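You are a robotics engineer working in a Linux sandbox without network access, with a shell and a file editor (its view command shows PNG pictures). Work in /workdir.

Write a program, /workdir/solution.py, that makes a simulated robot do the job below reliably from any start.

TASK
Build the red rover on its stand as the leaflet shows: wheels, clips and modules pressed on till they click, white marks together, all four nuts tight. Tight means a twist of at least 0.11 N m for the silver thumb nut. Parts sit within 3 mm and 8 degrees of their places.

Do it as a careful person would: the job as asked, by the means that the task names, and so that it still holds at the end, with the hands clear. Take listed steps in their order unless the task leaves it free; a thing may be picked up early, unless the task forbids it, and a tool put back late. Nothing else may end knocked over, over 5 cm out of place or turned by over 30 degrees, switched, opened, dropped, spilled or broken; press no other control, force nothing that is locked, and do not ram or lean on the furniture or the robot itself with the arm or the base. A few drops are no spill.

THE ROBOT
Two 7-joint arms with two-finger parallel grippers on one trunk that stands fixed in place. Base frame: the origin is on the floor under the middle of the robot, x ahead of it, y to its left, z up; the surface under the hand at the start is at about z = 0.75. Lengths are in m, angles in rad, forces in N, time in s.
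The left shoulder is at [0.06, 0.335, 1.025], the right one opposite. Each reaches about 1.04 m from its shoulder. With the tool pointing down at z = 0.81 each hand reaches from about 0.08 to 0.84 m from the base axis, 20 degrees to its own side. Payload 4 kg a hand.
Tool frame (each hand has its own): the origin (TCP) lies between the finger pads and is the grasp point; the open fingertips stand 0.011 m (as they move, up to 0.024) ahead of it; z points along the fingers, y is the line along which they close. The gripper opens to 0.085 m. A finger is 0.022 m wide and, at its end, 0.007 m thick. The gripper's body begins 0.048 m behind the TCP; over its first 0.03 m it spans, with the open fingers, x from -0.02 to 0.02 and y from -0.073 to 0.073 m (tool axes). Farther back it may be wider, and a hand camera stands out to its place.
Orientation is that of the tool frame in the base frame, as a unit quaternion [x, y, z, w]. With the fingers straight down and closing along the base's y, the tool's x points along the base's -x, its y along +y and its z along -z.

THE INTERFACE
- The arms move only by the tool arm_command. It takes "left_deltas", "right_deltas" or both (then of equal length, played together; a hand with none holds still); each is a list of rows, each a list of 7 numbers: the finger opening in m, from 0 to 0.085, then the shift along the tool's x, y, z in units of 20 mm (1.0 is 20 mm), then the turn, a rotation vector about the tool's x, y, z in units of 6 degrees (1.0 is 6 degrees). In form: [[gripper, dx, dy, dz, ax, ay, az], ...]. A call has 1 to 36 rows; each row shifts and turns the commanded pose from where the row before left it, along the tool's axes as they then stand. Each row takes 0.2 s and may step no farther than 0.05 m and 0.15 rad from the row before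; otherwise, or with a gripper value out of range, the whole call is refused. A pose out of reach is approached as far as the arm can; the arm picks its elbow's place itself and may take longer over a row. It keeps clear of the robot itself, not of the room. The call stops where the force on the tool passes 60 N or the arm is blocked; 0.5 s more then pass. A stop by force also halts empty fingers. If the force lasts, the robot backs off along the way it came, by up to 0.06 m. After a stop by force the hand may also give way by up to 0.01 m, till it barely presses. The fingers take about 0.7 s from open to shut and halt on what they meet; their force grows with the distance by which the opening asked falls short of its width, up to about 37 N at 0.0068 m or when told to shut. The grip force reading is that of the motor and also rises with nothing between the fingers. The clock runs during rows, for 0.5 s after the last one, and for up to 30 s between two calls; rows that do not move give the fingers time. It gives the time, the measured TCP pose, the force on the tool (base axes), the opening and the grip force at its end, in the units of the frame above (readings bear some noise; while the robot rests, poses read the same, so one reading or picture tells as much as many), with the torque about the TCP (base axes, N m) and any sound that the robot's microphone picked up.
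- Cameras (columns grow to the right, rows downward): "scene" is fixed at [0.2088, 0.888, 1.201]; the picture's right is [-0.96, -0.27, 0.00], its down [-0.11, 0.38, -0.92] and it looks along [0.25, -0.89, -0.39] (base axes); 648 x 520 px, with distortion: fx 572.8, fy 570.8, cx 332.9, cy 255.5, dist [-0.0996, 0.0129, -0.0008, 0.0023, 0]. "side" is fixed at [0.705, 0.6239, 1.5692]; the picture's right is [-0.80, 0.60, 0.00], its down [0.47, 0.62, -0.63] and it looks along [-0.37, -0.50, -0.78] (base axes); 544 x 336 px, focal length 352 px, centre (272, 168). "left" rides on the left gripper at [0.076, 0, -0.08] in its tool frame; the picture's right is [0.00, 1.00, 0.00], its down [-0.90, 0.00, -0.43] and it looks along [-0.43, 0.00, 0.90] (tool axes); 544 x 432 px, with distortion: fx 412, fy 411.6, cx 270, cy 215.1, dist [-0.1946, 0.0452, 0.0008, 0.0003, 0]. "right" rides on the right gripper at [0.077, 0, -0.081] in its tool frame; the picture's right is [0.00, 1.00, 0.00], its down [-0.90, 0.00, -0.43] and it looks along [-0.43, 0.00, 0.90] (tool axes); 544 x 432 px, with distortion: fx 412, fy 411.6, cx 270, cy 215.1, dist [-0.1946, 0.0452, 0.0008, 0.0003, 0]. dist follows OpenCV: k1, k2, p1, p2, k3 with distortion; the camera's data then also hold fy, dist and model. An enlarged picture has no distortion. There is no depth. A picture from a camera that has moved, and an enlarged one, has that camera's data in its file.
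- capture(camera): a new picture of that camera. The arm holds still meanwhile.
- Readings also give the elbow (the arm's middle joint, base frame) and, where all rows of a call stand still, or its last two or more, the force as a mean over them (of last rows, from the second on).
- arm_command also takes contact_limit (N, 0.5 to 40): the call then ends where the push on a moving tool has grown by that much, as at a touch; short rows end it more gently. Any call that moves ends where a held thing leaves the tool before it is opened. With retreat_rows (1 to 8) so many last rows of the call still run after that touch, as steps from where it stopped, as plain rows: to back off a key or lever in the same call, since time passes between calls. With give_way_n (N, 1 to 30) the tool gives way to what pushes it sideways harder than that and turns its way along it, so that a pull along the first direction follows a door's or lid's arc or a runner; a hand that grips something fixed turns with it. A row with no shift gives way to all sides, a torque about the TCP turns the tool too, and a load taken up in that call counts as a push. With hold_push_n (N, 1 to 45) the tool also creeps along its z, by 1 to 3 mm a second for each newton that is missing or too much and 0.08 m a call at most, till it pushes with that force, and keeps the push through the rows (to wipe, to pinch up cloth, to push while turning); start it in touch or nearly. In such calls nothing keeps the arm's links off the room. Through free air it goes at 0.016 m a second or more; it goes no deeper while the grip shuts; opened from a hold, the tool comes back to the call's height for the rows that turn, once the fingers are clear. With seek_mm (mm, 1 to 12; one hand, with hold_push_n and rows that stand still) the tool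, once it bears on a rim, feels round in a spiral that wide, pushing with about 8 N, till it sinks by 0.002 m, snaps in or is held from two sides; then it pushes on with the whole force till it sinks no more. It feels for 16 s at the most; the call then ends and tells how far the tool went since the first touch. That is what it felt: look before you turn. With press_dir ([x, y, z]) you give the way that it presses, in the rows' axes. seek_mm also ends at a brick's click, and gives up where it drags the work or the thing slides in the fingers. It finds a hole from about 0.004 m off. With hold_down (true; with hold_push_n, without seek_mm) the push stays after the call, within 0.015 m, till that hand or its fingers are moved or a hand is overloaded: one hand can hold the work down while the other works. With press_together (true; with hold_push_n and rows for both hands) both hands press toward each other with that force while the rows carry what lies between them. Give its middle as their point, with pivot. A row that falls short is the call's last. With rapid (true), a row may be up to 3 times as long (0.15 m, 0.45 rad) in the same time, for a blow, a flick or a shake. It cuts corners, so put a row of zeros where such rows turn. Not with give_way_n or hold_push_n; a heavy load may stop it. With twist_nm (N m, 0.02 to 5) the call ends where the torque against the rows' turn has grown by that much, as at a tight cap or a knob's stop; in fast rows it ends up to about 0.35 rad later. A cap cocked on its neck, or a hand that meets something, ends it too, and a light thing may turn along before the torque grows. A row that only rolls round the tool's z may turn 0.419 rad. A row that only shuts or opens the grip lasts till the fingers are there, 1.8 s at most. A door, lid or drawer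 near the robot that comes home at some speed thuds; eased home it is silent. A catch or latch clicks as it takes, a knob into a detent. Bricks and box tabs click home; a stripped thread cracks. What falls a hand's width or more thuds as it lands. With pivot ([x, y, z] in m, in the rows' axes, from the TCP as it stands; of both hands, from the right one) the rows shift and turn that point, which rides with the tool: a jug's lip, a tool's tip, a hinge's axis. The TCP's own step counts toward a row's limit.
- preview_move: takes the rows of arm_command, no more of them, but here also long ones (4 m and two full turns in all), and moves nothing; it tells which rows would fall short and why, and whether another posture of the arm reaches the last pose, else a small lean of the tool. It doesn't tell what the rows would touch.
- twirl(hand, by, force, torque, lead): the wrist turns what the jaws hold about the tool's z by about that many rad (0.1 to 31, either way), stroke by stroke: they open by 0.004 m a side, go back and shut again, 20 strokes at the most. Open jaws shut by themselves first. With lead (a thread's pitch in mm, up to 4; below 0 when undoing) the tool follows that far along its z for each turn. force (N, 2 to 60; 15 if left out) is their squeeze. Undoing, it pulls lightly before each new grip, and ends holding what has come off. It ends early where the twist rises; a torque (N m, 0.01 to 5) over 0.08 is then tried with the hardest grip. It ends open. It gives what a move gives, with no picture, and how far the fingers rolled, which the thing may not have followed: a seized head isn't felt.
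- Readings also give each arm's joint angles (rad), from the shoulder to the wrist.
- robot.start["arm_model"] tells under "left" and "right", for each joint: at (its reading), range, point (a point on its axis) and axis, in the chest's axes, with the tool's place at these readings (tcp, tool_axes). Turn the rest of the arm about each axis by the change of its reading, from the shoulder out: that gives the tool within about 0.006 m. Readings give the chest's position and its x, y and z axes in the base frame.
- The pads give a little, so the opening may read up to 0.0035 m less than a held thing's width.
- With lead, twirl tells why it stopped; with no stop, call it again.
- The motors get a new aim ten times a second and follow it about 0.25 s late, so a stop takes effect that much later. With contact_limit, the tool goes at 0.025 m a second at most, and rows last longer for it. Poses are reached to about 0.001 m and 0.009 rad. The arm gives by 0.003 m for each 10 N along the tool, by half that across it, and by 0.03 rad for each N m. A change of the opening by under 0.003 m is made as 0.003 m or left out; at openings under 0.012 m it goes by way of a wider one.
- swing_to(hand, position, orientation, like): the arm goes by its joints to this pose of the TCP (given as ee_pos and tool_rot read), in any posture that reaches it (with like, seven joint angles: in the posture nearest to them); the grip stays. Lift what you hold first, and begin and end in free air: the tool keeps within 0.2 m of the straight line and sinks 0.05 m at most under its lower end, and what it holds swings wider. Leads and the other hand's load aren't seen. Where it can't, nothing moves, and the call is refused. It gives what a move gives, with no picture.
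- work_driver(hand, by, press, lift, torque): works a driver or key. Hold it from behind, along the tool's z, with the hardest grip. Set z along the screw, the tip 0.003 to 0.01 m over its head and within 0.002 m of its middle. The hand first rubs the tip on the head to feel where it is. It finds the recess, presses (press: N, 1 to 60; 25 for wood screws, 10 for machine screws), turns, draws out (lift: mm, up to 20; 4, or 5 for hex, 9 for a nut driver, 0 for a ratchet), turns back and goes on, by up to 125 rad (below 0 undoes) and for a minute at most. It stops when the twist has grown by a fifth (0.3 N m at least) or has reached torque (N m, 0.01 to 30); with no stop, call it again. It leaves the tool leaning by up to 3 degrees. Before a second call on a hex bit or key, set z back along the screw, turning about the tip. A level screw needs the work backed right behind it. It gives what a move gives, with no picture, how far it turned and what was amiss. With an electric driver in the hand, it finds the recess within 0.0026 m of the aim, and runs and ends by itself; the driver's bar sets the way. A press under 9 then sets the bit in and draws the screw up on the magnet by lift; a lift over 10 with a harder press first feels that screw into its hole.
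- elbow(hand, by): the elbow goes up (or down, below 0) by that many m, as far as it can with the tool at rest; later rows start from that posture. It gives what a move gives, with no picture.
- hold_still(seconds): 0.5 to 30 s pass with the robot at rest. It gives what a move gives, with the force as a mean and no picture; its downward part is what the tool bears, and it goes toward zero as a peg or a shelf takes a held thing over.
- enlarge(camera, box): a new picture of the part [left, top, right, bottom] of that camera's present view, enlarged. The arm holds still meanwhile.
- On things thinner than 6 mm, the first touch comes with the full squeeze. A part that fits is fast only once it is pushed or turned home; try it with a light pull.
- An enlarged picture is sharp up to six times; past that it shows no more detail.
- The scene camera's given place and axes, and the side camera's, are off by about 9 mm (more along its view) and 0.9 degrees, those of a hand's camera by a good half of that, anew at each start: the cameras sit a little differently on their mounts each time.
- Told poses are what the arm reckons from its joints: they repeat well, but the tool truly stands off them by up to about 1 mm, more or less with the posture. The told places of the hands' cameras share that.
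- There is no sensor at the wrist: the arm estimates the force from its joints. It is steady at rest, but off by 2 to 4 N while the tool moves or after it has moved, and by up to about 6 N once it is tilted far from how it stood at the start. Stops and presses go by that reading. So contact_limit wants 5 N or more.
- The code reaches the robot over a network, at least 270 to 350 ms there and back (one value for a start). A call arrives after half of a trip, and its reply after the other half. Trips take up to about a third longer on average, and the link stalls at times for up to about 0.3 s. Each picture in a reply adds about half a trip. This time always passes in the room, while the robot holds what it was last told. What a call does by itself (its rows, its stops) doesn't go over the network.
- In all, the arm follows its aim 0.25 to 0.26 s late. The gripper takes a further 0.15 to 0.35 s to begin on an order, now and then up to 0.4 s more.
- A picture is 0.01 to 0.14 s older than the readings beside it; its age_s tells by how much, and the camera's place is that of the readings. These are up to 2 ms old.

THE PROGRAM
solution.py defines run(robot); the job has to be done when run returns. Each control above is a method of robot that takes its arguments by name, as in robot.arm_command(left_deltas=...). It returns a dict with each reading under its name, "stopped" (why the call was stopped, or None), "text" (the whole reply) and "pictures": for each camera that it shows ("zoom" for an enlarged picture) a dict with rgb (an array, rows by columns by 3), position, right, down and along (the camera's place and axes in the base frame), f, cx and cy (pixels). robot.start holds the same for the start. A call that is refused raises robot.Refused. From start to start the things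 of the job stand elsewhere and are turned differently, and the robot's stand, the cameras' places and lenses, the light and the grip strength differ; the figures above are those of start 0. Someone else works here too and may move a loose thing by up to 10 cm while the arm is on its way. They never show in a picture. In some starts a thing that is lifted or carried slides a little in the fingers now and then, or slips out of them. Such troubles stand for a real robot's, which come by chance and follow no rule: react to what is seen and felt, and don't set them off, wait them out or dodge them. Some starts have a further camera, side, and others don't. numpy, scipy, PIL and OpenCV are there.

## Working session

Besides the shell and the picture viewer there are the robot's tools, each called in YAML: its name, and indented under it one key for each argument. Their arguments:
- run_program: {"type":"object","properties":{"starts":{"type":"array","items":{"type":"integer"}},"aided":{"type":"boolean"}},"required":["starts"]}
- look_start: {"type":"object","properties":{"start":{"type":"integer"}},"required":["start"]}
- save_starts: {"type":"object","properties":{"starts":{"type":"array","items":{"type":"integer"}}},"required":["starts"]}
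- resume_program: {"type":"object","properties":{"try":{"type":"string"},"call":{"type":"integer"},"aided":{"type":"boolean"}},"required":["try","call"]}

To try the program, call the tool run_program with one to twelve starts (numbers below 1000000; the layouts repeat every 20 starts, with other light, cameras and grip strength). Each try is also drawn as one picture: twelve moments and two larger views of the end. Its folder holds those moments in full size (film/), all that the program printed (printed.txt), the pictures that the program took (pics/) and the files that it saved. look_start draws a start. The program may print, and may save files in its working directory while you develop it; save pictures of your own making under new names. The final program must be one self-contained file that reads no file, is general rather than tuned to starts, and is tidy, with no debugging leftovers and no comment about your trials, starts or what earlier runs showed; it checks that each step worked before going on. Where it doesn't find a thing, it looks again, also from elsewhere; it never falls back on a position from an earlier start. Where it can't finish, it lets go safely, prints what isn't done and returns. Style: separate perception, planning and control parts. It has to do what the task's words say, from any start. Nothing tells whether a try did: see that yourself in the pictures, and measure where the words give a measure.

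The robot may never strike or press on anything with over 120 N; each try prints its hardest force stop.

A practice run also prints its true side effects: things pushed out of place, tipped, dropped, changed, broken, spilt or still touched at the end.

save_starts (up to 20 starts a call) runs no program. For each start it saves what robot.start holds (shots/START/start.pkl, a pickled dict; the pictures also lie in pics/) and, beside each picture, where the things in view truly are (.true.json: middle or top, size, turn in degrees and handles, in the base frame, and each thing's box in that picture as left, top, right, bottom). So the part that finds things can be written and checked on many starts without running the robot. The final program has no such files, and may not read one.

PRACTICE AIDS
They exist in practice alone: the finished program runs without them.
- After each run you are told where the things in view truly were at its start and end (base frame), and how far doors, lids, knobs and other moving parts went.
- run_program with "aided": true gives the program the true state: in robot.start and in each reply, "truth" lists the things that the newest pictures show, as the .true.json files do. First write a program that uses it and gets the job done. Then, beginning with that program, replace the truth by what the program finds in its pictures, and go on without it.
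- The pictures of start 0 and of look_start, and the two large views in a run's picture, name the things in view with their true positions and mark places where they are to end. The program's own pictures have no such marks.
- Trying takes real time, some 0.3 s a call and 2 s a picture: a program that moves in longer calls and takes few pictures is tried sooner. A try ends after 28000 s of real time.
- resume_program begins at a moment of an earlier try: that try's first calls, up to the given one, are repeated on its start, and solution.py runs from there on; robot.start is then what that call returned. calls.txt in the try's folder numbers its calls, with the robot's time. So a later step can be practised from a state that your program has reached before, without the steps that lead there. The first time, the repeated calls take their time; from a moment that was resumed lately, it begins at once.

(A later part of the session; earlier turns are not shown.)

```bash
cd /workdir; cat src/c_vision.py
```

```text
from b_models import *


# ======================================================================================
# Perception: fitting the models' edges to pictures
# ======================================================================================

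HUES = {RED: (2, 14, 0.22), YELLOW: (50, 14, 0.25), BLUE: (222, 17, 0.30),
        ORANGE: (26, 12, 0.42), GREEN: (130, 40, 0.15), CYAN: (182, 16, 0.25)}
TINT = np.zeros((12, 3))
for _paint, _rgb in {RED: (1, 0, 0), YELLOW: (1, 0.8, 0), BLUE: (0, 0.3, 1), ORANGE: (1, 0.45, 0),
                     GREEN: (0, 1, 0.2), CYAN: (0, 1, 1)}.items():
    TINT[_paint] = unit(np.array(_rgb) - np.mean(_rgb))
SHADE = np.zeros(12)
SHADE[[BLACK, HOLE, WHITE]] = -0.6, -1.0, 1.0
EDGE_BINS = 8
RANGE_ERROR = 0.01


def ramp(value, low, high):
    return np.clip((value - low) / (high - low), 0, 1)


class View:
    """A picture, the place of its camera, and what of the robot stands in it."""

    def __init__(self, picture, position=None, correction=None, blockers=()):
        u, _, vt = np.linalg.svd(np.c_[picture["right"], picture["down"], picture["along"]])
        self.told = pose(picture["position"] if position is None else position, u @ vt)
        self.T = self.told if correction is None else self.told @ correction
        self.f = np.array([picture["f"], picture.get("fy", picture["f"])], float)
        self.centre = np.array([picture["cx"], picture["cy"]], float)
        self.dist = np.array(picture["dist"], float) if "dist" in picture else None
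        self.rgb = np.ascontiguousarray(picture["rgb"][..., :3])
        self.size = np.array(self.rgb.shape[1::-1])
        self.blockers = list(blockers)

    def forget(self):
        """Drop what was worked out from the pixels."""
        for name in ("smooth", "grain", "paints", "edge_maps", "half"):
            self.__dict__.pop(name, None)
        return self

    def half(self):
        """The same view with half as many pixels."""
        small = copy.copy(self).forget()
        small.size = np.round(self.size / math.sqrt(2)).astype(int)
        small.rgb = cv2.resize(self.rgb, tuple(small.size), interpolation=cv2.INTER_AREA)
        small.f, small.centre = self.f * small.size / self.size, (self.centre + 0.5) * small.size / self.size - 0.5
        return small

    def coarse(self, point, pixel):
        """The view reduced till a pixel covers about that length at this point."""
        return self if self.scale(point) * pixel < 1.2 or self.size[1] < 70 else self.half.coarse(point, pixel)

    @property
    def eye(self):
        return self.T[:3, 3]

    def project(self, points):
        local = (np.asarray(points) - self.eye) @ self.T[:3, :3]
        p = local[..., :2] / np.maximum(local[..., 2:], 0.01)
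        if self.dist is not None:
            k1, k2, p1, p2, k3 = self.dist
            r2 = np.minimum((p * p).sum(-1, keepdims=True), 4)
            p = (p * (1 + r2 * (k1 + r2 * (k2 + r2 * k3))) + 2 * p * (p @ [p2, p1])[..., None] + r2 * [p2, p1])
        return p * self.f + self.centre

    def on_level(self, pixel, z):
        """The point at height z that shows at this pixel."""
        p = (np.asarray(pixel, float) - self.centre) / self.f
        if self.dist is not None:
            p = cv2.undistortPoints(p.reshape(1, 1, 2), np.eye(3), self.dist).ravel()
        ray = self.T[:3, :3] @ np.r_[p, 1]
        return self.eye + ray * (z - self.eye[2]) / min(ray[2], -0.05)

    def scale(self, point):
        """Pixels for each metre at this point."""
        return self.f[0] / max(0.02, (point - self.eye) @ self.T[:3, 2])

    def inside(self, pixels, border=3):
        return ((pixels >= border) & (pixels <= self.size - 1 - border)).all(-1)

    def hidden(self, points, others=(), slack=0.5 * MM):
        """Which points lie behind the fingers or the other (solid, pose) pairs."""
        rays = points - self.eye
        ranges = np.linalg.norm(rays, axis=1)
        rays = rays / ranges[:, None]
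        hidden = np.zeros(len(points), bool)
        for solid, T in [*self.blockers, *others]:
            toward = apply(T, solid.middle) - self.eye
            along = rays @ toward
            near = np.flatnonzero((toward @ toward - along ** 2 < solid.radius ** 2) & (along - solid.radius < ranges))
            if len(near):
                hidden[near] |= solid.cast(apply(inv(T), self.eye), rays[near] @ T[:3, :3])[0] < ranges[near] - slack
        return hidden

    def shows(self, points, others=(), border=3):
        points = np.atleast_2d(points)
        return self.inside(self.project(points), border) & ~self.hidden(points, others)

    def smooth(self):
        return cv2.GaussianBlur(self.rgb.astype(np.float32) / 255, (0, 0), 0.8)

    def grain(self):
        """The size of the brightness steps that noise alone makes."""
        steps = np.linalg.norm(self.smooth[::3, 1:] - self.smooth[::3, :-1], axis=2)
        return max(0.003, float(np.median(steps)))

    def paints(self):
        """For each paint, how well each pixel agrees with it (0 to 255)."""
        hue, saturation, value = cv2.split(cv2.cvtColor(self.smooth, cv2.COLOR_RGB2HSV))
        maps = np.zeros((12, *hue.shape), np.float32)
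        for paint, (middle, width, least) in HUES.items():
            off = np.abs((hue - middle + 180) % 360 - 180)
            maps[paint] = (ramp(off, width + 5, width - 3) * ramp(saturation, least - 0.06, least + 0.08)
                           * ramp(value * saturation, 0.03, 0.07))
        plain = np.maximum(ramp(saturation, 0.4, 0.25), ramp(value * saturation, 0.09, 0.05))
        usual = np.median(value)
        maps[[STEEL, GREY]] = plain
        maps[WHITE] = plain * ramp(value, 0.7 * usual, min(0.9, 1.3 * usual))
        maps[BLACK] = plain * (0.6 + 0.4 * ramp(value, usual, 0.6 * usual))
        maps[HOLE] = 0.5 + 0.5 * ramp(value, usual, 0.6 * usual)
        return (255 * maps).astype(np.uint8)

    def edge_maps(self):
        """For each direction across an edge, how clearly each pixel lies on one (0 to 255)."""
        gx, gy = (cv2.Sobel(self.smooth, cv2.CV_32F, dx, 1 - dx, scale=1 / 8) for dx in (1, 0))
        xx, xy, yy = (gx * gx).sum(2), (gx * gy).sum(2), (gy * gy).sum(2)
        steps = [np.sqrt(np.maximum(c * c * xx + 2 * c * s * xy + s * s * yy, 0))
                 for c, s in ((math.cos(a), math.sin(a)) for a in np.arange(EDGE_BINS) * math.pi / EDGE_BINS)]
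        maps = []
        for k, across in enumerate(steps):
            excess = np.maximum(across - 1.5 * steps[k - EDGE_BINS // 2] - self.grain, 0)
            maps.append(excess / (excess + 0.02 + 2 * self.grain))
        return (255 * np.array(maps)).astype(np.uint8)


@dataclass
class Outline:
    """Sample points on the edges of a solid that a view should show."""
    points: np.ndarray
    tangents: np.ndarray
    paints: np.ndarray
    weights: np.ndarray

    def project(self, T, view):
        """World points, their pixels, and the unit normals from the first paint to the second."""
        world = apply(T, self.points)
        pixels = view.project(world)
        along = view.project(world + 1e-4 * self.tangents @ T[:3, :3].T) - pixels
        along /= np.linalg.norm(along, axis=1, keepdims=True) + 1e-12
        return world, pixels, along[:, ::-1] * (-1, 1)


def outline_of(solid, T, view, others=(), most=400):
    eye = apply(inv(T), view.eye)
    facing = solid.planes[:, :3] @ eye + solid.planes[:, 3] > 0
    a, b = facing[solid.edges[:, 2]], facing[solid.edges[:, 3]]
    ends = solid.vertices[solid.edges[(a != b) | (a & b & solid.sharp), :2]]
    pixels = view.project(apply(T, ends))
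    lengths = np.minimum(np.linalg.norm(pixels[:, 1] - pixels[:, 0], axis=1), 1500)
    lengths[((pixels < 0).all(1) | (pixels > view.size).all(1)).any(1)] = 0
    reach = np.cumsum(lengths)
    stations = np.arange(0.7, reach[-1], max(2.5, reach[-1] / (1.6 * most)))
    index = np.searchsorted(reach, stations)
    spans = ends[index, 1] - ends[index, 0]
    points = ends[index, 1] - spans * ((reach[index] - stations) / lengths[index])[:, None]
    keep = view.shows(apply(T, points), others)
    points, tangents = points[keep], spans[keep] / np.linalg.norm(spans[keep], axis=1, keepdims=True)

    rays = points - eye
    ranges = np.linalg.norm(rays, axis=1)
    rays /= ranges[:, None]
    aside = cross(rays, tangents)
    sine = np.linalg.norm(aside, axis=1)
    aside *= (1 / view.f[0] / (sine + 1e-9))[:, None]
    hits, faces = (r.reshape(4, -1) for r in
                   solid.cast(eye, np.vstack([rays + k * aside for k in (-1.2, 1.2, -0.02, 0.02)])))
    paints = np.where(np.isfinite(hits[:2]), solid.paints[faces[:2]], BARE)
    bend = (solid.planes[faces[0], :3] * solid.planes[faces[1], :3]).sum(1)
    border = paints[0] != paints[1]
    keep = (hits[2:].min(0) > ranges - 0.3 * MM) & (sine > 0.15) & (border | ((bend < 0.8) & (paints[0] != BARE)))
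    weights = np.where(border, 1.0, np.where(bend < 0.4, 0.5, 0.2))
    return Outline(points[keep], tangents[keep], paints.T[keep], weights[keep])


def find_edges(view, outline, pixels, normals, reach):
    """Offset along each normal to the picture's best matching edge, and how clear that is (0 to 1)."""
    step = 0.5 if reach <= 6 else 1.0
    offsets = np.arange(-reach - 2, reach + 2.01, step)
    profile = 0
    for shift in (-1.5, 0, 1.5):
        at = ((pixels + shift * normals[:, ::-1] * (1, -1))[:, None]
              + offsets[:, None] * normals[:, None]).astype(np.float32)
        profile = profile + cv2.remap(view.smooth, at[..., 0], at[..., 1], cv2.INTER_CUBIC,
                                      borderMode=cv2.BORDER_REPLICATE) / 3
    slope = np.linalg.norm(profile[:, 2:] - profile[:, :-2], axis=2) / (2 * step)
    k = int(2 / step)
    before, after = profile[:, :-2 * k], profile[:, 2 * k:]
    peak, lower, upper = (slope[:, k - 1 + s:slope.shape[1] - k + 1 + s] for s in (0, -1, 1))

    def tint(rgb):
        return (rgb - rgb.mean(2, keepdims=True)) / (rgb.max(2, keepdims=True) + 0.1)

    first, second = outline.paints.T
    hue_step = ((tint(after) - tint(before)) * (TINT[second] - TINT[first])[:, None]).sum(2)
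    shade_step = (after - before).mean(2) * (SHADE[second] - SHADE[first])[:, None]
    agreement = np.clip(0.7 + 0.6 * np.tanh(hue_step / 0.1) + 0.3 * np.tanh(shade_step / 0.05), 0.05, 1.0)
    excess = np.maximum(peak - 1.5 * view.grain, 0)
    clear = np.where((peak >= upper) & (peak > lower), excess / (excess + 0.008 + view.grain), 0) * agreement
    best = (clear * np.exp(-0.5 * (offsets[k:-k] / (0.8 * reach)) ** 2)).argmax(1)
    rows = np.arange(len(best))
    a, b, c = lower[rows, best], peak[rows, best], upper[rows, best]
    fine = np.clip(0.5 * (a - c) / np.minimum(a - 2 * b + c, -1e-6), -0.5, 0.5)
    return offsets[k:-k][best] + fine * step, clear[rows, best]


def edge_equations(view, outline, T, reach):
    """Normal equations for the twist of T that brings the outline onto the picture's edges."""
    if len(outline.points) < 6:
        return np.zeros((6, 6)), np.zeros(6)
    world, pixels, normals = outline.project(T, view)
    offsets, clear = find_edges(view, outline, pixels, normals, reach)
    weights = outline.weights * clear ** 2 / (1 + (offsets / (0.4 * reach)) ** 2) / max(1.0, reach / 2) ** 2
    push = np.stack([((view.project(world + 1e-5 * axis) - pixels) * normals).sum(1) / 1e-5 for axis in (X, Y, Z)], 1)
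    J = np.c_[push, cross(world - T[:3, 3], push)]
    return J.T @ (J * weights[:, None]), J.T @ (weights * offsets)


def spread(shift, angle, axes=None):
    """Weight matrix of a pose that is known to within these shifts and angles along the given axes."""
    frame = np.kron(np.eye(2), np.eye(3) if axes is None else axes)
    sigmas = np.r_[np.broadcast_to(shift, 3), np.broadcast_to(angle, 3)]
    return frame @ np.diag(4 / sigmas ** 2) @ frame.T


def range_doubt(view, point):
    """The covariance that goes with judging the range of a thing by its size in one picture."""
    ray = np.r_[point - view.eye, 0, 0, 0]
    return np.outer(ray, ray) * RANGE_ERROR ** 2 / 4


def fit_pose(solid, T, views, prior, reach, others=(), expected=None, most=400):
    """Refine a pose, first seeking edges `reach` metres off; `prior` holds it near the expected one."""
    expected = T if expected is None else expected
    widest = max(view.scale(apply(T, solid.middle)) for view in views) * reach
    rounds = max(0, math.ceil(math.log(max(widest, 2) / 2, 1.4))) + 3
    doubts = [range_doubt(view, apply(T, solid.middle)) for view in views]
    outlines = None
    for index in range(rounds):
        if index % 3 == 0:
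            outlines = [outline_of(solid, T, view, others, most) for view in views]
        H, g = prior.copy(), prior @ twist_between(T, expected)
        for view, outline, doubt in zip(views, outlines, doubts):
            pixels = view.scale(apply(T, solid.middle)) * reach / 1.4 ** index
            dH, dg = edge_equations(view, outline, T, int(np.clip(round(pixels), 2, 40)))
            softened = np.linalg.inv(np.eye(6) + dH @ doubt)
            H, g = H + softened @ dH, g + softened @ dg
        T = nudged(T, np.linalg.solve(H, g))
    return T


def face_points(solid, T, view, others=(), across=12):
    """Points spread over the visible faces of a solid, and their paints."""
    eye = apply(inv(T), view.eye)
    toward = unit(solid.middle - eye)
    u = unit(cross(toward, [0.3, 0.5, 0.8]))
    frame = np.array([u, cross(toward, u)])
    flat = (solid.vertices - solid.middle) @ frame.T
    grid = np.stack(np.meshgrid(*(np.linspace(a, b, 2 * across + 1)[1::2] for a, b in zip(flat.min(0), flat.max(0)))), -1)
    rays = solid.middle + grid.reshape(-1, 2) @ frame - eye
    ranges, faces = solid.cast(eye, rays)
    hit = np.isfinite(ranges)
    points = eye + rays[hit] * ranges[hit, None]
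    keep = view.shows(apply(T, points), others)
    return points[keep], solid.paints[faces[hit]][keep], keep.mean() if len(keep) else 0.0


def support(solid, T, view, others=()):
    """How well the picture bears out this pose (0 to 1), and what share of the solid it shows."""
    outline = outline_of(solid, T, view, others)
    points, paints, share = face_points(solid, T, view, others, across=16)
    if len(outline.points) < 10 or len(points) < 5:
        return 0.0, 0.0
    _, pixels, normals = outline.project(T, view)
    slack = max(1.0, 0.2 * MM * view.scale(apply(T, solid.middle)))
    offsets, clear = find_edges(view, outline, pixels, normals, math.ceil(2 * slack))
    edges = np.average(clear * np.exp(-0.5 * (offsets / slack) ** 2), weights=outline.weights)
    u, v = np.round(view.project(apply(T, points))).astype(int).T
    colours = view.paints[paints, v, u].mean() / 255
    return float(edges * (0.35 + 0.65 * colours)), float(share)


def joint_support(solid, T, views, others=()):
    """The support of all views together, each counted by how much of the solid it shows."""
    scores, shares = np.array([support(solid, T, view, others) for view in views]).T
    return float(scores @ shares ** 2 / (shares @ shares + 0.1 * (1 - shares.max())))


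def pad_view(views):
    """The mean of a hand's pictures, in which only its own fingers stay sharp, placed in the tool frame."""
    view = copy.copy(views[0]).forget()
    view.rgb = (255 * (np.mean([v.rgb for v in views], 0) / 255) ** 0.7).astype(np.uint8)
    view.told = view.T = CAMERA_IN_TOOL
    view.blockers = [(PAD_LINKS, np.eye(4))]
    return view


def rough_mount(pads):
    """How the hand's camera sits on its mount, as far as the fingers in its picture tell."""
    best = np.eye(4)
    for step, counts in ((np.array([0.005, 0.005, 0.009]), (2, 2, 2)), (np.array([0.002, 0.002, 0.004]), (1, 1, 1))):
        tries = [shifted(best, CAMERA_IN_TOOL[:3, :3] @ (step * k))
                 for k in itertools.product(*(range(-n, n + 1) for n in counts))]
        fits = [fit_pose(OPEN_PADS, T, [pads], spread(0.01, 0.003), 0.55 * step[0], most=100) for T in tries]
        best = max(fits, key=lambda T: support(OPEN_PADS, T, pads)[0])
    return inv(CAMERA_IN_TOOL) @ inv(best) @ CAMERA_IN_TOOL


def calibrate(views, pads, T, correction):
    """Fit the chassis and the hand camera's seat on its mount to views from several sides."""
    level = spread([0.05, 0.05, 0.02], [0.002, 0.002, 0.3])
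    firmness = spread(0.012, 0.02)
    sightings = [(view, CHASSIS, spread(0.5 * MM, 0.0012)) for view in views]
    sightings.append((pads, OPEN_PADS, spread(0.1 * MM, 0.003)))
    for reach in (14, 12, 10, 8, 6, 4, 3, 2, 2, 2):
        H, g = np.zeros((12, 12)), np.zeros(12)
        H[:6, :6], H[6:, 6:] = level, firmness
        g[:6] = level @ twist_between(T, pose(T[:3, 3], rot(heading(T) * Z)))
        g[6:] = -firmness @ np.r_[correction[:3, 3], rotvec(correction)]
        for view, solid, trust in sightings:
            where, loose = (T, 1) if solid is CHASSIS else (np.eye(4), 0)
            view.T = view.told @ correction
            dH, dg = edge_equations(view, outline_of(solid, where, view, most=600), where, reach if loose else 3)
            softened = np.linalg.inv(np.eye(6) + dH @ np.linalg.inv(trust))
            R = view.told[:3, :3]
            lever = np.cross(np.eye(3), where[:3, 3] - view.eye)
            J = np.c_[loose * np.eye(6), -np.block([[R, -lever @ R], [np.zeros((3, 3)), R]])]
            H, g = H + J.T @ softened @ dH @ J, g + J.T @ softened @ dg
        step = np.linalg.solve(H, g)
        T, correction = nudged(T, step[:6]), nudged(correction, step[6:])
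    for view in views:
        view.T = view.told @ correction
    return T, correction
```

```bash
cd /workdir; cat src/d_search.py
```

```text
from c_vision import *


# ======================================================================================
# Perception: finding things on the bench
# ======================================================================================

LEVEL_FIT = spread([0.01, 0.01, 0.3 * MM], [0.003, 0.003, 0.3])
TILTED_FIT = spread([0.01, 0.01, 0.005], [0.2, 0.2, 0.3])
BELIEVED, SURE = 0.3, 0.45


@dataclass(eq=False)
class Part:
    kind: Kind
    T: np.ndarray = None
    seat: Seat = None
    held: bool = False
    last_seen: np.ndarray = None
    failed_grips: list = field(default_factory=list)

    @property
    def middle(self):
        return apply(self.T, self.kind.solid.middle)

    def lose(self):
        self.last_seen, self.T = self.middle, None

    def take(self):
        self.lose()
        self.held = True

    def put(self, T):
        self.T, self.held = T, False

    def grudges(self, grips):
        """An extra cost for the grips that are like those which have failed on this part."""
        return sum(1.5 * ((grips.poses[:, :3, :3] * failed[:3, :3]).sum((1, 2)) > 2.9) for failed in self.failed_grips)


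class Bench:
    """What is known to stand on the bench, and where."""

    def __init__(self, chassis):
        self.chassis = self.tray = chassis
        self.leaflet = None
        self.parts = [Part(kind) for kind, count in KIT.items() for _ in range(count)]

    def ground(self, points):
        """The height of the tray's floor or the bench under these points."""
        local = np.abs(apply(inv(self.tray), points)[..., :2])
        return self.tray[2, 3] + MM * np.where((local < np.array(TRAY_HALF) * MM).all(-1), TRAY_LEVEL, BENCH_LEVEL)

    def fixtures(self):
        return [(CHASSIS, self.chassis), *((solid, self.tray) for solid in TRAY),
                *([] if self.leaflet is None else [(LEAFLET, self.leaflet)]),
                *((part.kind.solid, part.T) for part in self.parts if part.seat)]

    def loose(self, but=None):
        return [part for part in self.parts if part.T is not None and not part.seat and part is not but]

    def things(self, but=None):
        """All solids but the given part's, as (solid, pose) pairs."""
        everything = self.fixtures() + [(part.kind.solid, part.T) for part in self.loose()]
        return [(solid, T) for solid, T in everything if but is None or T is not but.T]

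    def filling(self, seat):
        return next((part for part in self.parts if part.seat is seat), None)

    def place_of(self, seat):
        """The pose that a part is to have in this seat."""
        base = self.filling(seat.on).T @ inv(seat.on.T) if seat.on else self.chassis
        return base @ seat.T

    def lattice(self, step):
        """Points on the ground all over the place where parts may lie."""
        xs, ys = np.arange(-0.35 + step / 2, 0.19, step), np.arange(-0.595 + step / 2, 0.595, step)
        points = apply(self.tray, np.stack(np.meshgrid(xs, ys, 0, indexing="ij"), -1)[:, :, 0])
        points[..., 2] = self.ground(points)
        return points

    def lies_level(self, kind, T):
        """The pose laid flat on the ground, if nothing is near that could prop the part up; else None."""
        rest = min(kind.rests, key=lambda rest: kind.tipped(T, rest))
        up = min((rest @ twin for twin in kind.twins), key=lambda R: -R[2, :3] @ T[2, :3])[2, :3]
        if not kind.fold and abs(up[2]) < 0.99:
            up = np.r_[unit(T[2, :2] + 1e-9) * np.linalg.norm(up[:2]), up[2]]
        R = Rotation.align_vectors([Z], [T[:3, :3] @ up])[0].as_matrix() @ T[:3, :3]
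        middle = apply(T, kind.solid.middle)
        flat = pose(middle - R @ kind.solid.middle, R)
        flat[2, 3] += self.ground(middle) - apply(flat, kind.solid.vertices)[:, 2].min()
        lifted = shifted(flat, 0.5 * MM * Z)
        propped = np.ptp(self.ground(apply(flat, kind.solid.vertices))) > 0 or any(
            clearance(kind.solid, lifted, solid, where, MM) < 0.5 * MM for solid, where in self.fixtures())
        return None if propped or kind.tipped(T, rest) > 0.2 or abs(flat[2, 3] - T[2, 3]) > 0.005 else flat


def paint_map(views, paint, points, others=()):
    """The mean share of a paint at each point, over the views that show the point."""
    flat = points.reshape(-1, 3)
    total, count = np.zeros((2, len(flat)), np.float32)
    for view in views:
        pixels = view.project(flat)
        shown = np.flatnonzero(view.inside(pixels))
        share = view.paints[paint][tuple(np.round(pixels[shown]).astype(int).T[::-1])] / 255
        painted = share > 0.1
        seen = np.ones(len(shown), bool)
        seen[painted] = ~view.hidden(flat[shown[painted]], others, slack=-0.02)
        total[shown] += share * seen
        count[shown] += 1
    return (total / np.maximum(count, 1)).reshape(points.shape[:-1])


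def peaks(scores, apart, least, most):
    """Indices of the highest local maxima that lie so many cells apart."""
    scores = scores.astype(np.float32)
    tops = np.argwhere((scores >= cv2.dilate(scores, np.ones((2 * apart + 1,) * 2))) & (scores > least))
    return [tuple(top) for top in tops[np.argsort(-scores[tuple(tops.T)])][:most]]


def best_views(views, solid, T, others, most):
    """The views that show a solid at about this place largest and with the least in the way."""
    middle = apply(T, solid.middle)
    probes = middle + min(solid.radius, 0.05) * np.array([0 * X, X, -X, Y, -Y])
    near = [view for view in views if view.inside(view.project(probes)).sum() >= 3]
    worths = [view.shows(probes, others).mean() ** 3 * view.scale(middle) * unit(view.eye - middle)[2] for view in near]
    return [near[i] for i in np.argsort(worths)[::-1][:most] if worths[i] > 0.15 * max(worths)]


def sweep(solid, T, view, offsets):
    """How well a view bears out a solid at each of these level offsets from T."""
    outline = outline_of(solid, T, view, most=70)
    if len(outline.points) < 12:
        return np.zeros(offsets.shape[:-1])
    level = offsets[..., :2].astype(np.float32)

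    def slopes(points):
        return np.stack([view.project(points + 5e-3 * axis) - view.project(points - 5e-3 * axis) for axis in (X, Y)]) / 1e-2

    middle = apply(T, solid.middle)
    drift = (view.project(middle + offsets) - view.project(middle) + 0.5).astype(np.float32)

    def gather(maps, layers, world):
        pixels, skew = view.project(world).astype(np.float32), (slopes(world) - slopes(middle[None])).astype(np.float32)
        u, v = (np.clip((level @ skew[..., k] + pixels[:, k] + drift[..., k, None]).astype(np.int32), 0, view.size[k] - 1)
                for k in (0, 1))
        return maps.ravel()[(layers * view.size[1] + v) * view.size[0] + u] * np.float32(1 / 255)

    world, _, normals = outline.project(T, view)
    bins = np.round(np.arctan2(normals[:, 1], normals[:, 0]) / math.pi * EDGE_BINS).astype(int) % EDGE_BINS
    scores = gather(view.edge_maps, bins, world) @ (outline.weights / outline.weights.sum())
    points, paints, _ = face_points(solid, T, view, across=7)
    if len(points):
        scores = scores * (0.25 + 0.75 * gather(view.paints, paints, apply(T, points)).mean(-1))
    return scores


def guesses(solid, poses, views, radius, pixel):
    """Slide each pose over the level, as far as `radius`: (score, pose) at the best places."""
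    line = np.arange(-math.ceil(radius / pixel), math.ceil(radius / pixel) + 1) * pixel
    offsets = np.stack(np.meshgrid(line, line, 0), -1)[:, :, 0]
    found = []
    for T in poses:
        scores = np.mean([sweep(solid, T, view.coarse(T[:3, 3], pixel), offsets) for view in views], 0)
        found += [(scores[at], shifted(T, offsets[at])) for at in peaks(scores, 4, 0.05, 3)]
    return found


def distinct(found, solid, most):
    """The best of the (score, pose) pairs that are not much alike."""
    kept = []
    for score, T in sorted(found, key=lambda pair: -pair[0]):
        corners = apply(T, [solid.low, solid.high])
        if all(np.abs(corners - apply(other, [solid.low, solid.high])).max() > 0.3 * solid.radius for _, other in kept):
            kept.append((score, T))
            if len(kept) == most:
                break
    return kept


def red_spot(views):
    """Roughly where the red chassis stands: the reddest patch of its size on the bench."""
    step = 0.005
    points = np.stack(np.meshgrid(np.arange(0.15, 0.9, step), np.arange(-0.6, 0.6, step), 0.78, indexing="ij"), -1)[:, :, 0]
    shares = paint_map(views, RED, points)
    scores = cv2.GaussianBlur(shares, (0, 0), 0.045 / step) - cv2.GaussianBlur(shares, (0, 0), 0.12 / step)
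    return points[np.unravel_index(scores.argmax(), scores.shape)]


def find_chassis(view, middle):
    poses = [pose(middle, rot(yaw * Z)) for yaw in np.arange(0, 360, 6) * DEG]
    fits = [fit_pose(CHASSIS, T, [view], spread(0.02, [0.01, 0.01, 0.2]), 0.008)
            for _, T in distinct(guesses(CHASSIS, poses, [view], 0.07, 0.003), CHASSIS, 4)]
    return max(((support(CHASSIS, T, view)[0], T) for T in fits), key=lambda pair: pair[0], default=(0, None))


def find_leaflet(views, bench):
    """The leaflet's pose: it stands behind the tray and faces the robot."""
    foot = bench.tray @ pose([-0.2, 0, BENCH_LEVEL * MM])
    views = best_views(views, LEAFLET_SHEET, foot, (), 5)
    poses = [foot @ pose([0, y, 0], rot(yaw * Z)) for yaw in np.arange(-16, 17, 2) * DEG for y in (-0.12, 0, 0.12)]
    fits = [fit_pose(LEAFLET_SHEET, T, views, LEVEL_FIT, 0.012)
            for _, T in distinct(guesses(LEAFLET_SHEET, poses, views[:2], 0.07, 0.005), LEAFLET_SHEET, 3)]
    return max(((joint_support(LEAFLET_SHEET, T, views), T) for T in fits), key=lambda pair: pair[0], default=(0, None))


def settle(kind, T, views, bench, others, reach):
    """Fit a part that lies about at T to the views: (support, pose)."""
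    flat = bench.lies_level(kind, T)
    fits = [] if flat is None else [fit_pose(kind.solid, flat, views, LEVEL_FIT, reach, others, most=200)]
    if flat is None or bench.lies_level(kind, fits[0]) is None:
        free = fit_pose(kind.solid, T, views, TILTED_FIT, reach, others, most=200)
        fits.append(fit_pose(kind.solid, free, views, TILTED_FIT, reach / 2, others, most=200))
    return max(((joint_support(kind.solid, T, views, others), T) for T in fits), key=lambda pair: pair[0])


def likely_spots(kind, views, bench, others, centre, radius):
    """Points on the ground where a part of this kind may lie, and how far round them to look."""
    if kind.paint in HUES:
        step, reach = 0.004, 0.018
        points = bench.lattice(step)
        shares = paint_map(views, kind.paint, points + (0.026 if kind is DECK else 0.014) * Z, others)
        shares = cv2.GaussianBlur(shares, (0, 0), min(kind.solid.radius, 0.035) / 4 / step)
        spots = [points[at] for at in peaks(shares, 4, 0.04, 10)]
    else:
        reach = 0.036
        spots = bench.lattice(0.07).reshape(-1, 3)
    return [spot for spot in spots if np.linalg.norm((spot - centre)[:2]) < radius + reach], reach


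def overlaps(solid, T, other, where):
    """Whether two placed solids would have to be in the same place."""
    middle = apply(inv(where) @ T, [solid.middle])
    return (clearance(solid, T, other, where, MM) < -2 * MM or other.distance(middle)[0] < 0
            or np.linalg.norm(middle - other.middle) < 0.8 * (solid.high - solid.low).min())


def find_parts(kind, count, views, bench, centre=None, radius=1.0, any_rest=False):
    """Up to `count` parts of a kind, other than those already known: (support, pose) pairs."""
    solid, others = kind.solid, bench.things()
    tall = [(other, T) for other, T in others if other not in TRAY]
    pixel = max(solid.radius / (30 if kind is DECK else 16), 1.2 * MM)
    rests = kind.rests if any_rest else kind.rests[:len(kind.ups)]
    poses = [T for rest in rests for T in kind.turns_of(rest, min(15 * DEG, 3.2 * pixel / solid.radius))]
    spots, reach = likely_spots(kind, views, bench, tall, bench.tray[:3, 3] if centre is None else centre, radius)
    found = []
    for spot in spots:
        spot = spot + (0.008 * Z if kind is DECK else 0)
        seeing = best_views(views, solid, shifted(poses[0], spot), tall, 2 if len(poses) > 4 else 4)
        if seeing:
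            found += distinct(guesses(solid, [shifted(T, spot) for T in poses], seeing, reach, pixel), solid, 5)
    fits = []
    for _, T in distinct(found, solid, 6 + 3 * count):
        seeing = best_views(views, solid, T, tall, 4)
        if seeing:
            fits.append(settle(kind, T, seeing, bench, tall, 2.5 * pixel))
    kept = []
    for score, T in sorted(fits, key=lambda pair: -pair[0]):
        taken = tall + [(solid, other) for _, other in kept]
        if len(kept) < count and not any(overlaps(solid, T, other, where) for other, where in taken):
            kept.append((score, T))
    return kept


def sight(kind, T, view, bench, others):
    """Fit a part that should lie at T to a close picture: (support, pose)."""
    flat = bench.lies_level(kind, T)
    prior = spread(1.5 * MM, 0.06) if flat is None else spread([3 * MM, 3 * MM, 0.5 * MM], [0.003, 0.003, 0.1])
    T = fit_pose(kind.solid, T if flat is None else flat, [view], prior, 3 * MM, others)
    return support(kind.solid, T, view, others)[0], T


def sight_held(kind, T, view, tool):
    """Fit a part in the fingers, between which it can only slide and turn: (support, pose)."""
    def fitted(start, slide, angle, reach):
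        prior = spread([slide, 0.4 * MM, slide], [0.012, angle, 0.012], tool[:3, :3])
        found = fit_pose(kind.solid, start, [view], prior, reach)
        return support(kind.solid, found, view)[0], found

    score, steady = fitted(T, 0.6 * MM, 0.03, 2 * MM)
    middle = apply(T, kind.solid.middle)
    if score > SURE and np.linalg.norm(apply(steady, kind.solid.middle) - middle) < MM:
        return score, steady
    slides = [shifted(T, -drop * Z) for drop in np.arange(0, 13, 3) * MM]
    starts = [pose(tool[:3, 3], rot(angle * DEG * tool[:3, 1])) @ shifted(slid, -tool[:3, 3])
              for slid in slides for angle in (0, -10, 10, -22, 22)]
    return max([(score + 0.03, steady)] + [fitted(start, 2 * MM, 0.1, 2.5 * MM) for start in starts],
               key=lambda pair: pair[0])


def seen_seat(seat, goal, view, bench, in_hand):
    """The goal of a part, shifted to where this picture shows its seat to be."""
    base = bench.filling(seat.on) if seat.on else None
    solid, T = (base.kind.solid, base.T) if base else (CHASSIS, bench.chassis)
    others = [(other, where) for other, where in bench.things() if where is not T or other is not solid] + in_hand
    nominal = min((bench.place_of(seat) @ twin for twin in seat.kind.twins), key=lambda twin: gap_between(twin, goal)[1])
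    fitted = fit_pose(solid, goal @ inv(nominal) @ T, [view], spread(0.8 * MM, 0.003), 2 * MM, others, most=600)
    return fitted @ inv(T) @ nominal
```

```bash
cd /workdir; cat src/f_grips.py src/g_arm.py
```

```text
from e_kinematics import *


# ======================================================================================
# Planning: grips, and which part goes where next
# ======================================================================================

HOVER = 0.075
STEEPEST_TILT = 62 * DEG
APPROACH_GAPS = {6 * MM: 0.0, 3 * MM: 0.5}
RELEASE_GAPS = {4 * MM: 0.0, 2.5 * MM: 0.2}
TWIRL_GAPS = {4.5 * MM: 0.0}
RUN_UP = 4 * MM
GOOD_ENOUGH, DETOUR = 2.0, 2.5


def room_cost(rooms):
    return np.where(rooms < 1, np.inf, np.interp(rooms, [1, 2, 4, 7, 12], [1.5, 0.7, 0.25, 0.08, 0]))


class Grips:
    """Ways to hold a part: tool poses in its frame, the widths held and how poor each hold is.

    Grips of one family differ only in where the pads sit.
    """

    def __init__(self, poses, widths, costs, families):
        self.poses, self.widths, self.costs, self.families = map(np.array, (poses, widths, costs, families))

    @classmethod
    @functools.cache
    def of(cls, kind):
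        rows = []
        for family, ((axis, *spans), angle) in enumerate(itertools.product(kind.faces, np.arange(0, 360, 15) * DEG)):
            closing, (u, v) = np.eye(3)[axis], np.delete(np.eye(3), axis, 0)
            ahead = math.cos(angle) * u + math.sin(angle) * v
            width = np.ptp(spans[axis]) * MM
            for tip, cost in cls.pad_places(spans, closing, ahead, kind):
                for sign in (-1, 1):
                    R = np.c_[cross(sign * closing, ahead), sign * closing, ahead]
                    rows.append((pose(tip - fingertip(width) * ahead, R), width, cost, 2 * family + (sign > 0)))
        return cls(*zip(*rows))

    @staticmethod
    def pad_places(spans, closing, ahead, kind):
        """Where the middle of the fingertips may stand on a pair of faces, and how poor a hold that is."""
        lines = [np.linspace(*span, 1 if across else 15) * MM for span, across in zip(spans, closing)]
        middle, aside = np.mean(spans, 1) * MM, cross(closing, ahead)
        patch = np.stack(np.meshgrid(*lines), -1).reshape(-1, 3) - middle
        along, across = patch @ ahead, patch @ aside
        tips = np.arange(along.min() + 4 * MM, min(along.max() + 4 * MM, along.min() + 30 * MM), 2.5 * MM)
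        reach = int(np.abs(across).max() / (5 * MM))
        places = np.array(list(itertools.product(tips, 4 * MM * np.arange(-reach, reach + 1))))
        inset = np.minimum(places[:, :1] - along, PAD_HALF_WIDTH - np.abs(across - places[:, 1:]))
        covered = (inset > 0).sum(1) + 1e-9
        centres = (inset > 0) @ patch / covered[:, None]
        costs = (1.5 * ramp(inset.max(1), 7 * MM, 3 * MM) ** 2 + (1 - covered / covered.max()) ** 2
                 + 0.5 * (np.linalg.norm(centres * (1 - closing), axis=1) / 0.02) ** 2 + (places[:, 1] / 0.025) ** 2)
        return [(middle + tip * ahead + offset * aside, cost)
                for (tip, offset), cost, bite in zip(places, costs, inset.max(1)) if bite > 3.5 * MM and cost < 2.2]


class Holds:
    """How well each arm can hold a part at one pose by each grip; worked out on demand."""

    def __init__(self, kind, T, relief, chains, gaps, seat=None, grips=None):
        self.kind, self.relief, self.chains, self.gaps, self.seat = kind, relief, chains, gaps, seat
        self.grips = grips or Grips.of(kind)
        self.T, self.poses = T, T @ kind.twins
        self.tools = self.poses[:, None] @ self.grips.poses
        self.possible = (self.tools[..., 2, 2] < -math.cos(STEEPEST_TILT)) & (np.abs(self.tools[..., 2, 1]) < 0.6)
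        self.screwed = seat is not None and seat.fixing == SCREWED
        if self.screwed:
            self.possible &= (self.grips.poses[:, 2, 2] < -0.99) & (np.hypot(*self.grips.poses[:, :2, 3].T) < 2 * MM)
        self.pending = self.possible.copy()
        self.costs = np.full((len(chains), *self.possible.shape), np.inf)
        self.openings = np.zeros(self.possible.shape)

    def fit_costs(self, tools, width):
        """The cost of the tight places round the hand at these poses, and the best opening for each."""
        itself = Relief([(self.kind.solid, self.T)])
        rooms = self.relief.hand_room(width, tools)
        if self.seat is not None and self.seat.sideways:
            entries = tools.copy()
            entries[:, :3, 3] -= (self.T @ inv(self.seat.T))[:3, :3] @ self.seat.way * (self.seat.depth + RUN_UP)
            rooms = np.minimum(rooms, self.relief.hand_room(width, entries))
        costs, openings = np.full(len(tools), np.inf), np.zeros(len(tools))
        for gap, penalty in self.gaps.items():
            opening = min(FULLY_OPEN, width + 2 * gap)
            left = np.flatnonzero(room_cost(rooms) + penalty < costs)
            trial = room_cost(np.minimum(rooms[left], self.relief.hand_room(opening, tools[left]))) + penalty
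            left, trial = left[trial < costs[left]], trial[trial < costs[left]]
            free = itself.hand_room(opening, tools[left]) >= 1
            costs[left[free]], openings[left[free]] = trial[free], opening
        return costs, openings

    def best(self, wanted):
        """For each arm and each wanted grip, the least cost over the part's like turns."""
        for width in np.unique(self.grips.widths[(self.pending & wanted).any(0)]):
            chosen = self.pending & wanted & (self.grips.widths == width)
            fits = np.full(chosen.shape, np.inf)
            fits[chosen], self.openings[chosen] = self.fit_costs(self.tools[chosen], width)
            self.pending &= ~chosen
            if self.screwed:
                fits[:] = fits.max(0)
            chosen &= np.isfinite(fits)
            tools = self.tools[chosen]
            lean = 0.6 * (np.arccos(np.minimum(1, -tools[:, 2, 2])) / (45 * DEG)) ** 2 + 4 * tools[:, 2, 1] ** 2
            for costs, chain in zip(self.costs, self.chains):
                crossing = (self.seat is not None and self.seat.steadied) & (tools[:, 1, 2] * chain.side > 0.25)
                costs[chosen] = fits[chosen] + lean + np.where(crossing, np.inf, self.strains(chain, chosen))
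        return np.where(wanted, self.costs.min(1), np.inf)

    def strains(self, chain, chosen):
        """The arm's strain at and over the chosen holds; one of each family stands for the rest."""
        twins, grips = np.nonzero(chosen)
        _, first, member = np.unique(np.c_[twins, self.grips.families[grips]], axis=0,
                                     return_index=True, return_inverse=True)
        tools = self.tools[twins[first], grips[first]]
        strain = chain.solve(tools)[1]
        tools[:, 2, 3] += HOVER
        within = np.isfinite(strain)
        strain[within] = np.maximum(strain[within], chain.solve(tools[within])[1])
        return strain[member.ravel()]

    def shortlist(self):
        """The few best usable grips of each family."""
        totals = self.best(self.possible.any(0)).min(0) + self.grips.costs
        listed = np.zeros(len(totals), bool)
        for family in np.unique(self.grips.families[np.isfinite(totals)]):
            members = np.flatnonzero((self.grips.families == family) & np.isfinite(totals))
            listed[members[np.argsort(totals[members])[:4]]] = True
        return listed


@dataclass(eq=False)
class Move:
    """One arm takes a part by one grip from `start` to `goal`, which is a seat or a free spot."""
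    cost: float = math.inf
    part: Part = None
    hand: int = 0
    grip: np.ndarray = None
    width: float = 0.0
    openings: tuple = ()
    start: np.ndarray = None
    goal: np.ndarray = None
    seat: Seat = None


def cheapest(moves):
    return min(moves, key=lambda move: move.cost, default=Move())


class Planner:
    def __init__(self, bench, chains):
        self.bench, self.chains = bench, chains

    def relief(self, things):
        return Relief([(TRAY_FLOOR, self.bench.tray), *things], self.bench.tray[2, 3] + BENCH_LEVEL * MM)

    def taking(self, part, T, relief):
        return Holds(part.kind, T, relief, self.chains, APPROACH_GAPS)

    def leaving(self, part, T, relief, seat=None, grips=None):
        gaps = TWIRL_GAPS if seat is not None and seat.fixing == SCREWED else RELEASE_GAPS
        return Holds(part.kind, T, relief, self.chains, gaps, seat, grips)

    @staticmethod
    def transfer(part, source, target, wanted=True):
        """The best move from one set of holds to another."""
        wanted = wanted & source.possible.any(0) & target.possible.any(0)
        totals = source.best(wanted) + source.grips.costs
        totals = totals + target.best(wanted & np.isfinite(totals).any(0)) + part.grudges(source.grips)
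        hand, grip = np.unravel_index(totals.argmin(), totals.shape)
        a, b = (holds.costs[hand, :, grip].argmin() for holds in (source, target))
        return Move(totals[hand, grip], part, hand, source.grips.poses[grip], source.grips.widths[grip],
                    (source.openings[a, grip], target.openings[b, grip]), source.poses[a], target.poses[b], target.seat)

    def free_spots(self, kind, relief):
        """Level places with room round them, the best first."""
        points = self.bench.lattice(0.01)
        local = apply(inv(self.bench.tray), points)
        cells = np.clip(np.round(points[..., :2] / MM).astype(int) - relief.corner, 0, relief.size - 1)
        free = ((relief.layers[-2][cells[..., 0], cells[..., 1]] < points[..., 2] + (relief.MARGINS[-2] + 1) * MM)
                & (local[..., 0] < BENCH_FRONT * MM - 0.03) & (np.abs(local[..., 1]) > 0.12))
        room = 0.01 * cv2.distanceTransform(np.pad(free, 1).astype(np.uint8), cv2.DIST_L2, 5)[1:-1, 1:-1]
        merit = np.minimum(room, 0.08) + 0.1 - 0.12 * np.linalg.norm(local[..., :2] * (1.5, 1), axis=-1)
        return [points[at] for at in peaks(merit * (room > kind.solid.radius + 0.005), 4, 0, 7)]

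    def resting_poses(self, kind, spot):
        """Poses in which the part could be left at a spot, each with the cost of its unsteadiness."""
        for rest in kind.rests:
            rolls = not kind.fold and abs(rest[2, 2]) < 0.99
            for T in kind.turns_of(rest, 30 * DEG):
                yield shifted(T, spot), 1.5 if rolls else 0.3 * (rest @ np.r_[kind.solid.middle, 1])[2] / 0.015

    def set_aside(self, part, source, relief, spot, onward):
        """The best move to a spot, counting what `onward` says that the rest of the way from there costs."""
        moves = []
        for T, unsteady in self.resting_poses(part.kind, spot):
            move = self.transfer(part, source, self.leaving(part, T, relief), source.shortlist)
            if move.cost < math.inf:
                move.cost += DETOUR + unsteady + onward(T)
                moves.append(move)
        return cheapest(moves)

    def staged(self, part, source, target, relief):
        """The first of two moves that bring the part to its seat."""
        best = Move()
        for spot in self.free_spots(part.kind, relief) if source.shortlist.any() and target.shortlist.any() else ():
            best = cheapest([best, self.set_aside(part, source, relief, spot, lambda T: self.transfer(
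                part, self.taking(part, T, relief), target, target.shortlist).cost)])
            if best.cost < DETOUR + 2.5 * GOOD_ENOUGH:
                break
        return best

    def righting(self, part, source, relief):
        """A move that brings an overturned part nearer to its usual way of lying."""
        def overturned(T):
            return part.kind.tipped(T, part.kind.rests[0])

        def onward(T):
            return overturned(T) if overturned(T) < overturned(part.T) - 30 * DEG else math.inf

        return cheapest(self.set_aside(part, source, relief, spot, onward) for spot in self.free_spots(part.kind, relief)[:3])

    def in_the_way(self, part, T, tools=(), opening=FULLY_OPEN):
        """The loose parts that hinder this part at T, or the hand at these poses."""
        near = [other for other in self.bench.loose(part) if np.linalg.norm(other.middle - T[:3, 3]) < 0.3]
        reliefs = [Relief([(other.kind.solid, other.T)]) for other in near]
        return [other for other, relief in zip(near, reliefs) if any(relief.hand_room(opening, tools) < 2)
                or relief.room(part.kind.solid.skin(4 * MM), T)[0] < 2]

    def seat_blockers(self, part, seat):
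        goal = self.bench.place_of(seat)
        entry = shifted(goal, -self.bench.chassis[:3, :3] @ seat.way * (seat.depth + RUN_UP))
        return self.in_the_way(part, goal) + self.in_the_way(part, entry)

    def toward(self, seats, surroundings):
        """The best move toward filling one of the seats, among the things that `surroundings` gives for a part."""
        best, tried = Move(), []
        for part in self.bench.loose():
            fitting = [seat for seat in seats if seat.kind is part.kind and not self.seat_blockers(part, seat)]
            if fitting:
                things = [*surroundings(part), (LEAFLET_BERTH, self.bench.leaflet)]
                relief = self.relief(things)
                source = self.taking(part, part.T, relief)
            for seat in fitting:
                shared = seat.steadied and not seat.sideways
                target = self.leaving(part, self.bench.place_of(seat),
                                      self.relief([*things, (HELPER_BERTH, self.bench.chassis)]) if shared else relief, seat)
                tried.append((part, source, target, relief))
                best = cheapest([best, self.transfer(part, source, target)])
                if best.cost < GOOD_ENOUGH:
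                    return best
        for attempt in tried:
            if best.cost > DETOUR + 2.5 * GOOD_ENOUGH:
                best = cheapest([best, self.staged(*attempt)])
        if best.cost == math.inf:
            best = cheapest(self.righting(part, source, relief) for part, source, _, relief in tried)
        return best

    def clearing(self, seats):
        """A move that takes away a loose part which hinders the filling of a seat."""
        blockers = [other for seat in seats for part in self.bench.loose() if part.kind is seat.kind
                    for other in self.seat_blockers(part, seat)]
        wish = self.toward(seats, lambda part: self.bench.fixtures())
        if wish.cost < math.inf:
            for T, opening in zip((wish.start, wish.goal), wish.openings):
                blockers += self.in_the_way(wish.part, T, [T @ wish.grip], opening)
        for other in dict.fromkeys(blockers):
            relief = self.relief([*self.bench.things(but=other), (LEAFLET_BERTH, self.bench.leaflet)])
            source = self.taking(other, other.T, relief)
            for spot in self.free_spots(other.kind, relief):
                if all(np.linalg.norm(spot - point) > 0.12 for point in (other.middle, self.bench.chassis[:3, 3])):
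                    move = self.set_aside(other, source, relief, spot, lambda T: other.kind.tipped(T, other.T))
                    if move.cost < math.inf:
                        return move
        return Move()

    def holding_pose(self, chain, other_hand):
        """Where shut fingertips can bear on the rover's rear, leaning away from the other hand; None if nowhere."""
        decked = any(part.seat and part.kind is DECK for part in self.bench.parts)
        point = apply(self.bench.chassis, np.array([CONTROLLER_SEAT, 0, decked * (SPACER_LENGTH + DECK_THICKNESS)]) * MM)
        leans = [rot(tilt * DEG * cross(Z, unit([back, chain.side, 0]))) for tilt in (15, 27) for back in (0, 1, 3)]
        tools = np.array([backed_off(pose(point, lean @ upright_tool(yaw * DEG)), fingertip(0))
                          for lean in leans for yaw in range(0, 360, 30)])
        rooms = self.relief(self.bench.things()).hand_room(0, [shifted(T, 0.009 * Z) for T in tools])
        costs = room_cost(rooms) + np.maximum(chain.solve(tools)[1], chain.solve([shifted(T, HOVER * Z) for T in tools])[1])
        for index in np.flatnonzero(np.isfinite(costs)):
            cloud = apply(tools[index], np.vstack([BODY_CLOUD, finger_cloud(0)])[::9])
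            cloud = np.vstack([cloud, cloud + HOVER * Z])
            gap = min(solid.distance(apply(inv(T), cloud)).min() for solid, T in other_hand)
            costs[index] += room_cost(gap / (8 * MM) - 1)
        return tools[costs.argmin()] if np.isfinite(costs.min()) else None

    def next_move(self, seats):
        move = self.toward(seats, lambda part: self.bench.things(but=part))
        return move if move.cost < math.inf else self.clearing(seats)
from f_grips import *


# ======================================================================================
# Control: one arm and its camera
# ======================================================================================

class Setback(Exception):
    """A step did not go as planned."""


class Slipped(Setback):
    """The part has left the fingers."""


@dataclass
class Load:
    """A part in the fingers, its pose in the tool frame and the width by which it is held."""
    part: Part
    T: np.ndarray
    width: float


class Arm:
    LONGEST_CALL = 36

    def __init__(self, robot, side):
        self.robot, self.side = robot, side
        self.outward = Y if side == "left" else -Y
        start = robot.start
        self.chain = Chain(start["arm_model"][side], pose(start["chest position"], np.transpose(start["chest axes"])))
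        self.correction, self.bias = np.eye(4), np.zeros(3)
        self.opening, self.load, self.parked, self.clicked = FULLY_OPEN, None, False, False
        self.note(start)

    def note(self, reply):
        """Take in the readings of a reply; returns why its call was stopped, or None."""
        self.reply = reply
        self.T = pose(self.reading("ee_pos") + self.bias, Rotation.from_quat(self.reading("tool_rot")).as_matrix())
        self.q, self.width = self.reading("joint angles"), float(self.reading("grip_width"))
        self.clicked |= bool(re.search(r"heard:.*(snap|click)", reply["text"]))
        if self.load and self.width < self.load.width - 6 * MM:
            raise Slipped(f"the {self.load.part.kind.name} has left the fingers")
        return reply["stopped"]

    def reading(self, name):
        return np.array(self.reply[f"{self.side}_{name}"])

    @property
    def span(self):
        """How far apart the fingers truly stand."""
        return self.load.width if self.load else min(self.width, FULLY_OPEN)

    def play(self, rows, **options):
        return self.note(self.robot.arm_command(**{f"{self.side}_deltas": rows}, **options))

    def move(self, *goals, **options):
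        """Go straight through these poses; returns why it was stopped, or None."""
        path = [T for A, B in zip([self.T, *goals], goals) for T in straight(A, B)]
        steps = [inv(A) @ B for A, B in zip([self.T, *path], path)]
        rows = [[self.opening, *(step[:3, 3] / 0.02).tolist(), *(rotvec(step) / (6 * DEG)).tolist()] for step in steps]
        for first in range(0, len(rows), self.LONGEST_CALL):
            if self.play(rows[first:first + self.LONGEST_CALL], **options):
                break
        return self.reply["stopped"]

    def rise(self, height):
        return self.move(shifted(self.T, height * Z))

    def stay(self, count=1, **options):
        return self.play([[self.opening, 0, 0, 0, 0, 0, 0]] * count, **options)

    def rest(self, seconds=0.5):
        self.note(self.robot.hold_still(seconds=seconds))

    def relax(self):
        """Stop pushing: make the pose that the hand has the one that it aims at."""
        self.swing(self.T, self.q, splits=0)

    def set_fingers(self, opening):
        if abs(opening - self.opening) > 1e-4:
            self.opening = float(opening)
            self.stay()

    def press(self, way, force, count, **options):
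        """Push along a direction of the base frame with this force for so many rows."""
        return self.stay(count, hold_push_n=force, press_dir=(way @ self.T[:3, :3]).tolist(), **options)

    def swing(self, goal, posture, splits=2):
        """Go by the joints, in halves where the whole way is refused."""
        try:
            return self.note(self.robot.swing_to(
                hand=self.side, position=(goal[:3, 3] - self.bias).tolist(),
                orientation=Rotation.from_matrix(goal[:3, :3]).as_quat().tolist(), like=posture.tolist()))
        except self.robot.Refused as refusal:
            if not splits:
                raise Setback(f"the {self.side} arm cannot swing there: {refusal}")
        halfway = (self.q + posture) / 2
        return (self.swing(shifted(self.chain.forward(halfway)[0][0], self.bias), halfway, splits - 1)
                or self.swing(goal, posture, splits - 1))

    def solids(self, T=None):
        """The hand as (solid, pose) pairs, as it stands or at T."""
        return [(solid, self.T if T is None else T) for solid in (fingers(round(self.span / MM)), PALM, WRIST)]

    def way_to(self, goal, relief):
        load = apply(self.load.T, self.load.part.kind.solid.skin(5 * MM)) if self.load else None
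        return route(self.chain, self.T, self.q, goal, relief, self.span, load)

    def travel(self, goal, relief, stops=None):
        """Go to a pose over the top of everything."""
        stops = stops or self.way_to(goal, relief)
        if not stops:
            raise Setback(f"the {self.side} arm has no free way")
        self.parked = False
        stopped = ((not np.allclose(stops[0], self.T) and self.move(stops[0]))
                   or any(self.swing(stop, self.chain.solve(stop)[0][0]) for stop in stops[1:])
                   or (not np.allclose(stops[-1], goal) and self.move(goal)))
        if stopped:
            raise Setback(f"the {self.side} arm was stopped on its way: {self.reply['stopped']}")

    def capture(self):
        self.rest()
        picture = self.robot.capture(camera=self.side)["pictures"][self.side]
        self.T[:3, :3] = (View(picture).told @ inv(CAMERA_IN_TOOL))[:3, :3]
        return View(picture, apply(self.T, CAMERA_IN_TOOL[:3, 3]), self.correction, self.solids()[:1])
```

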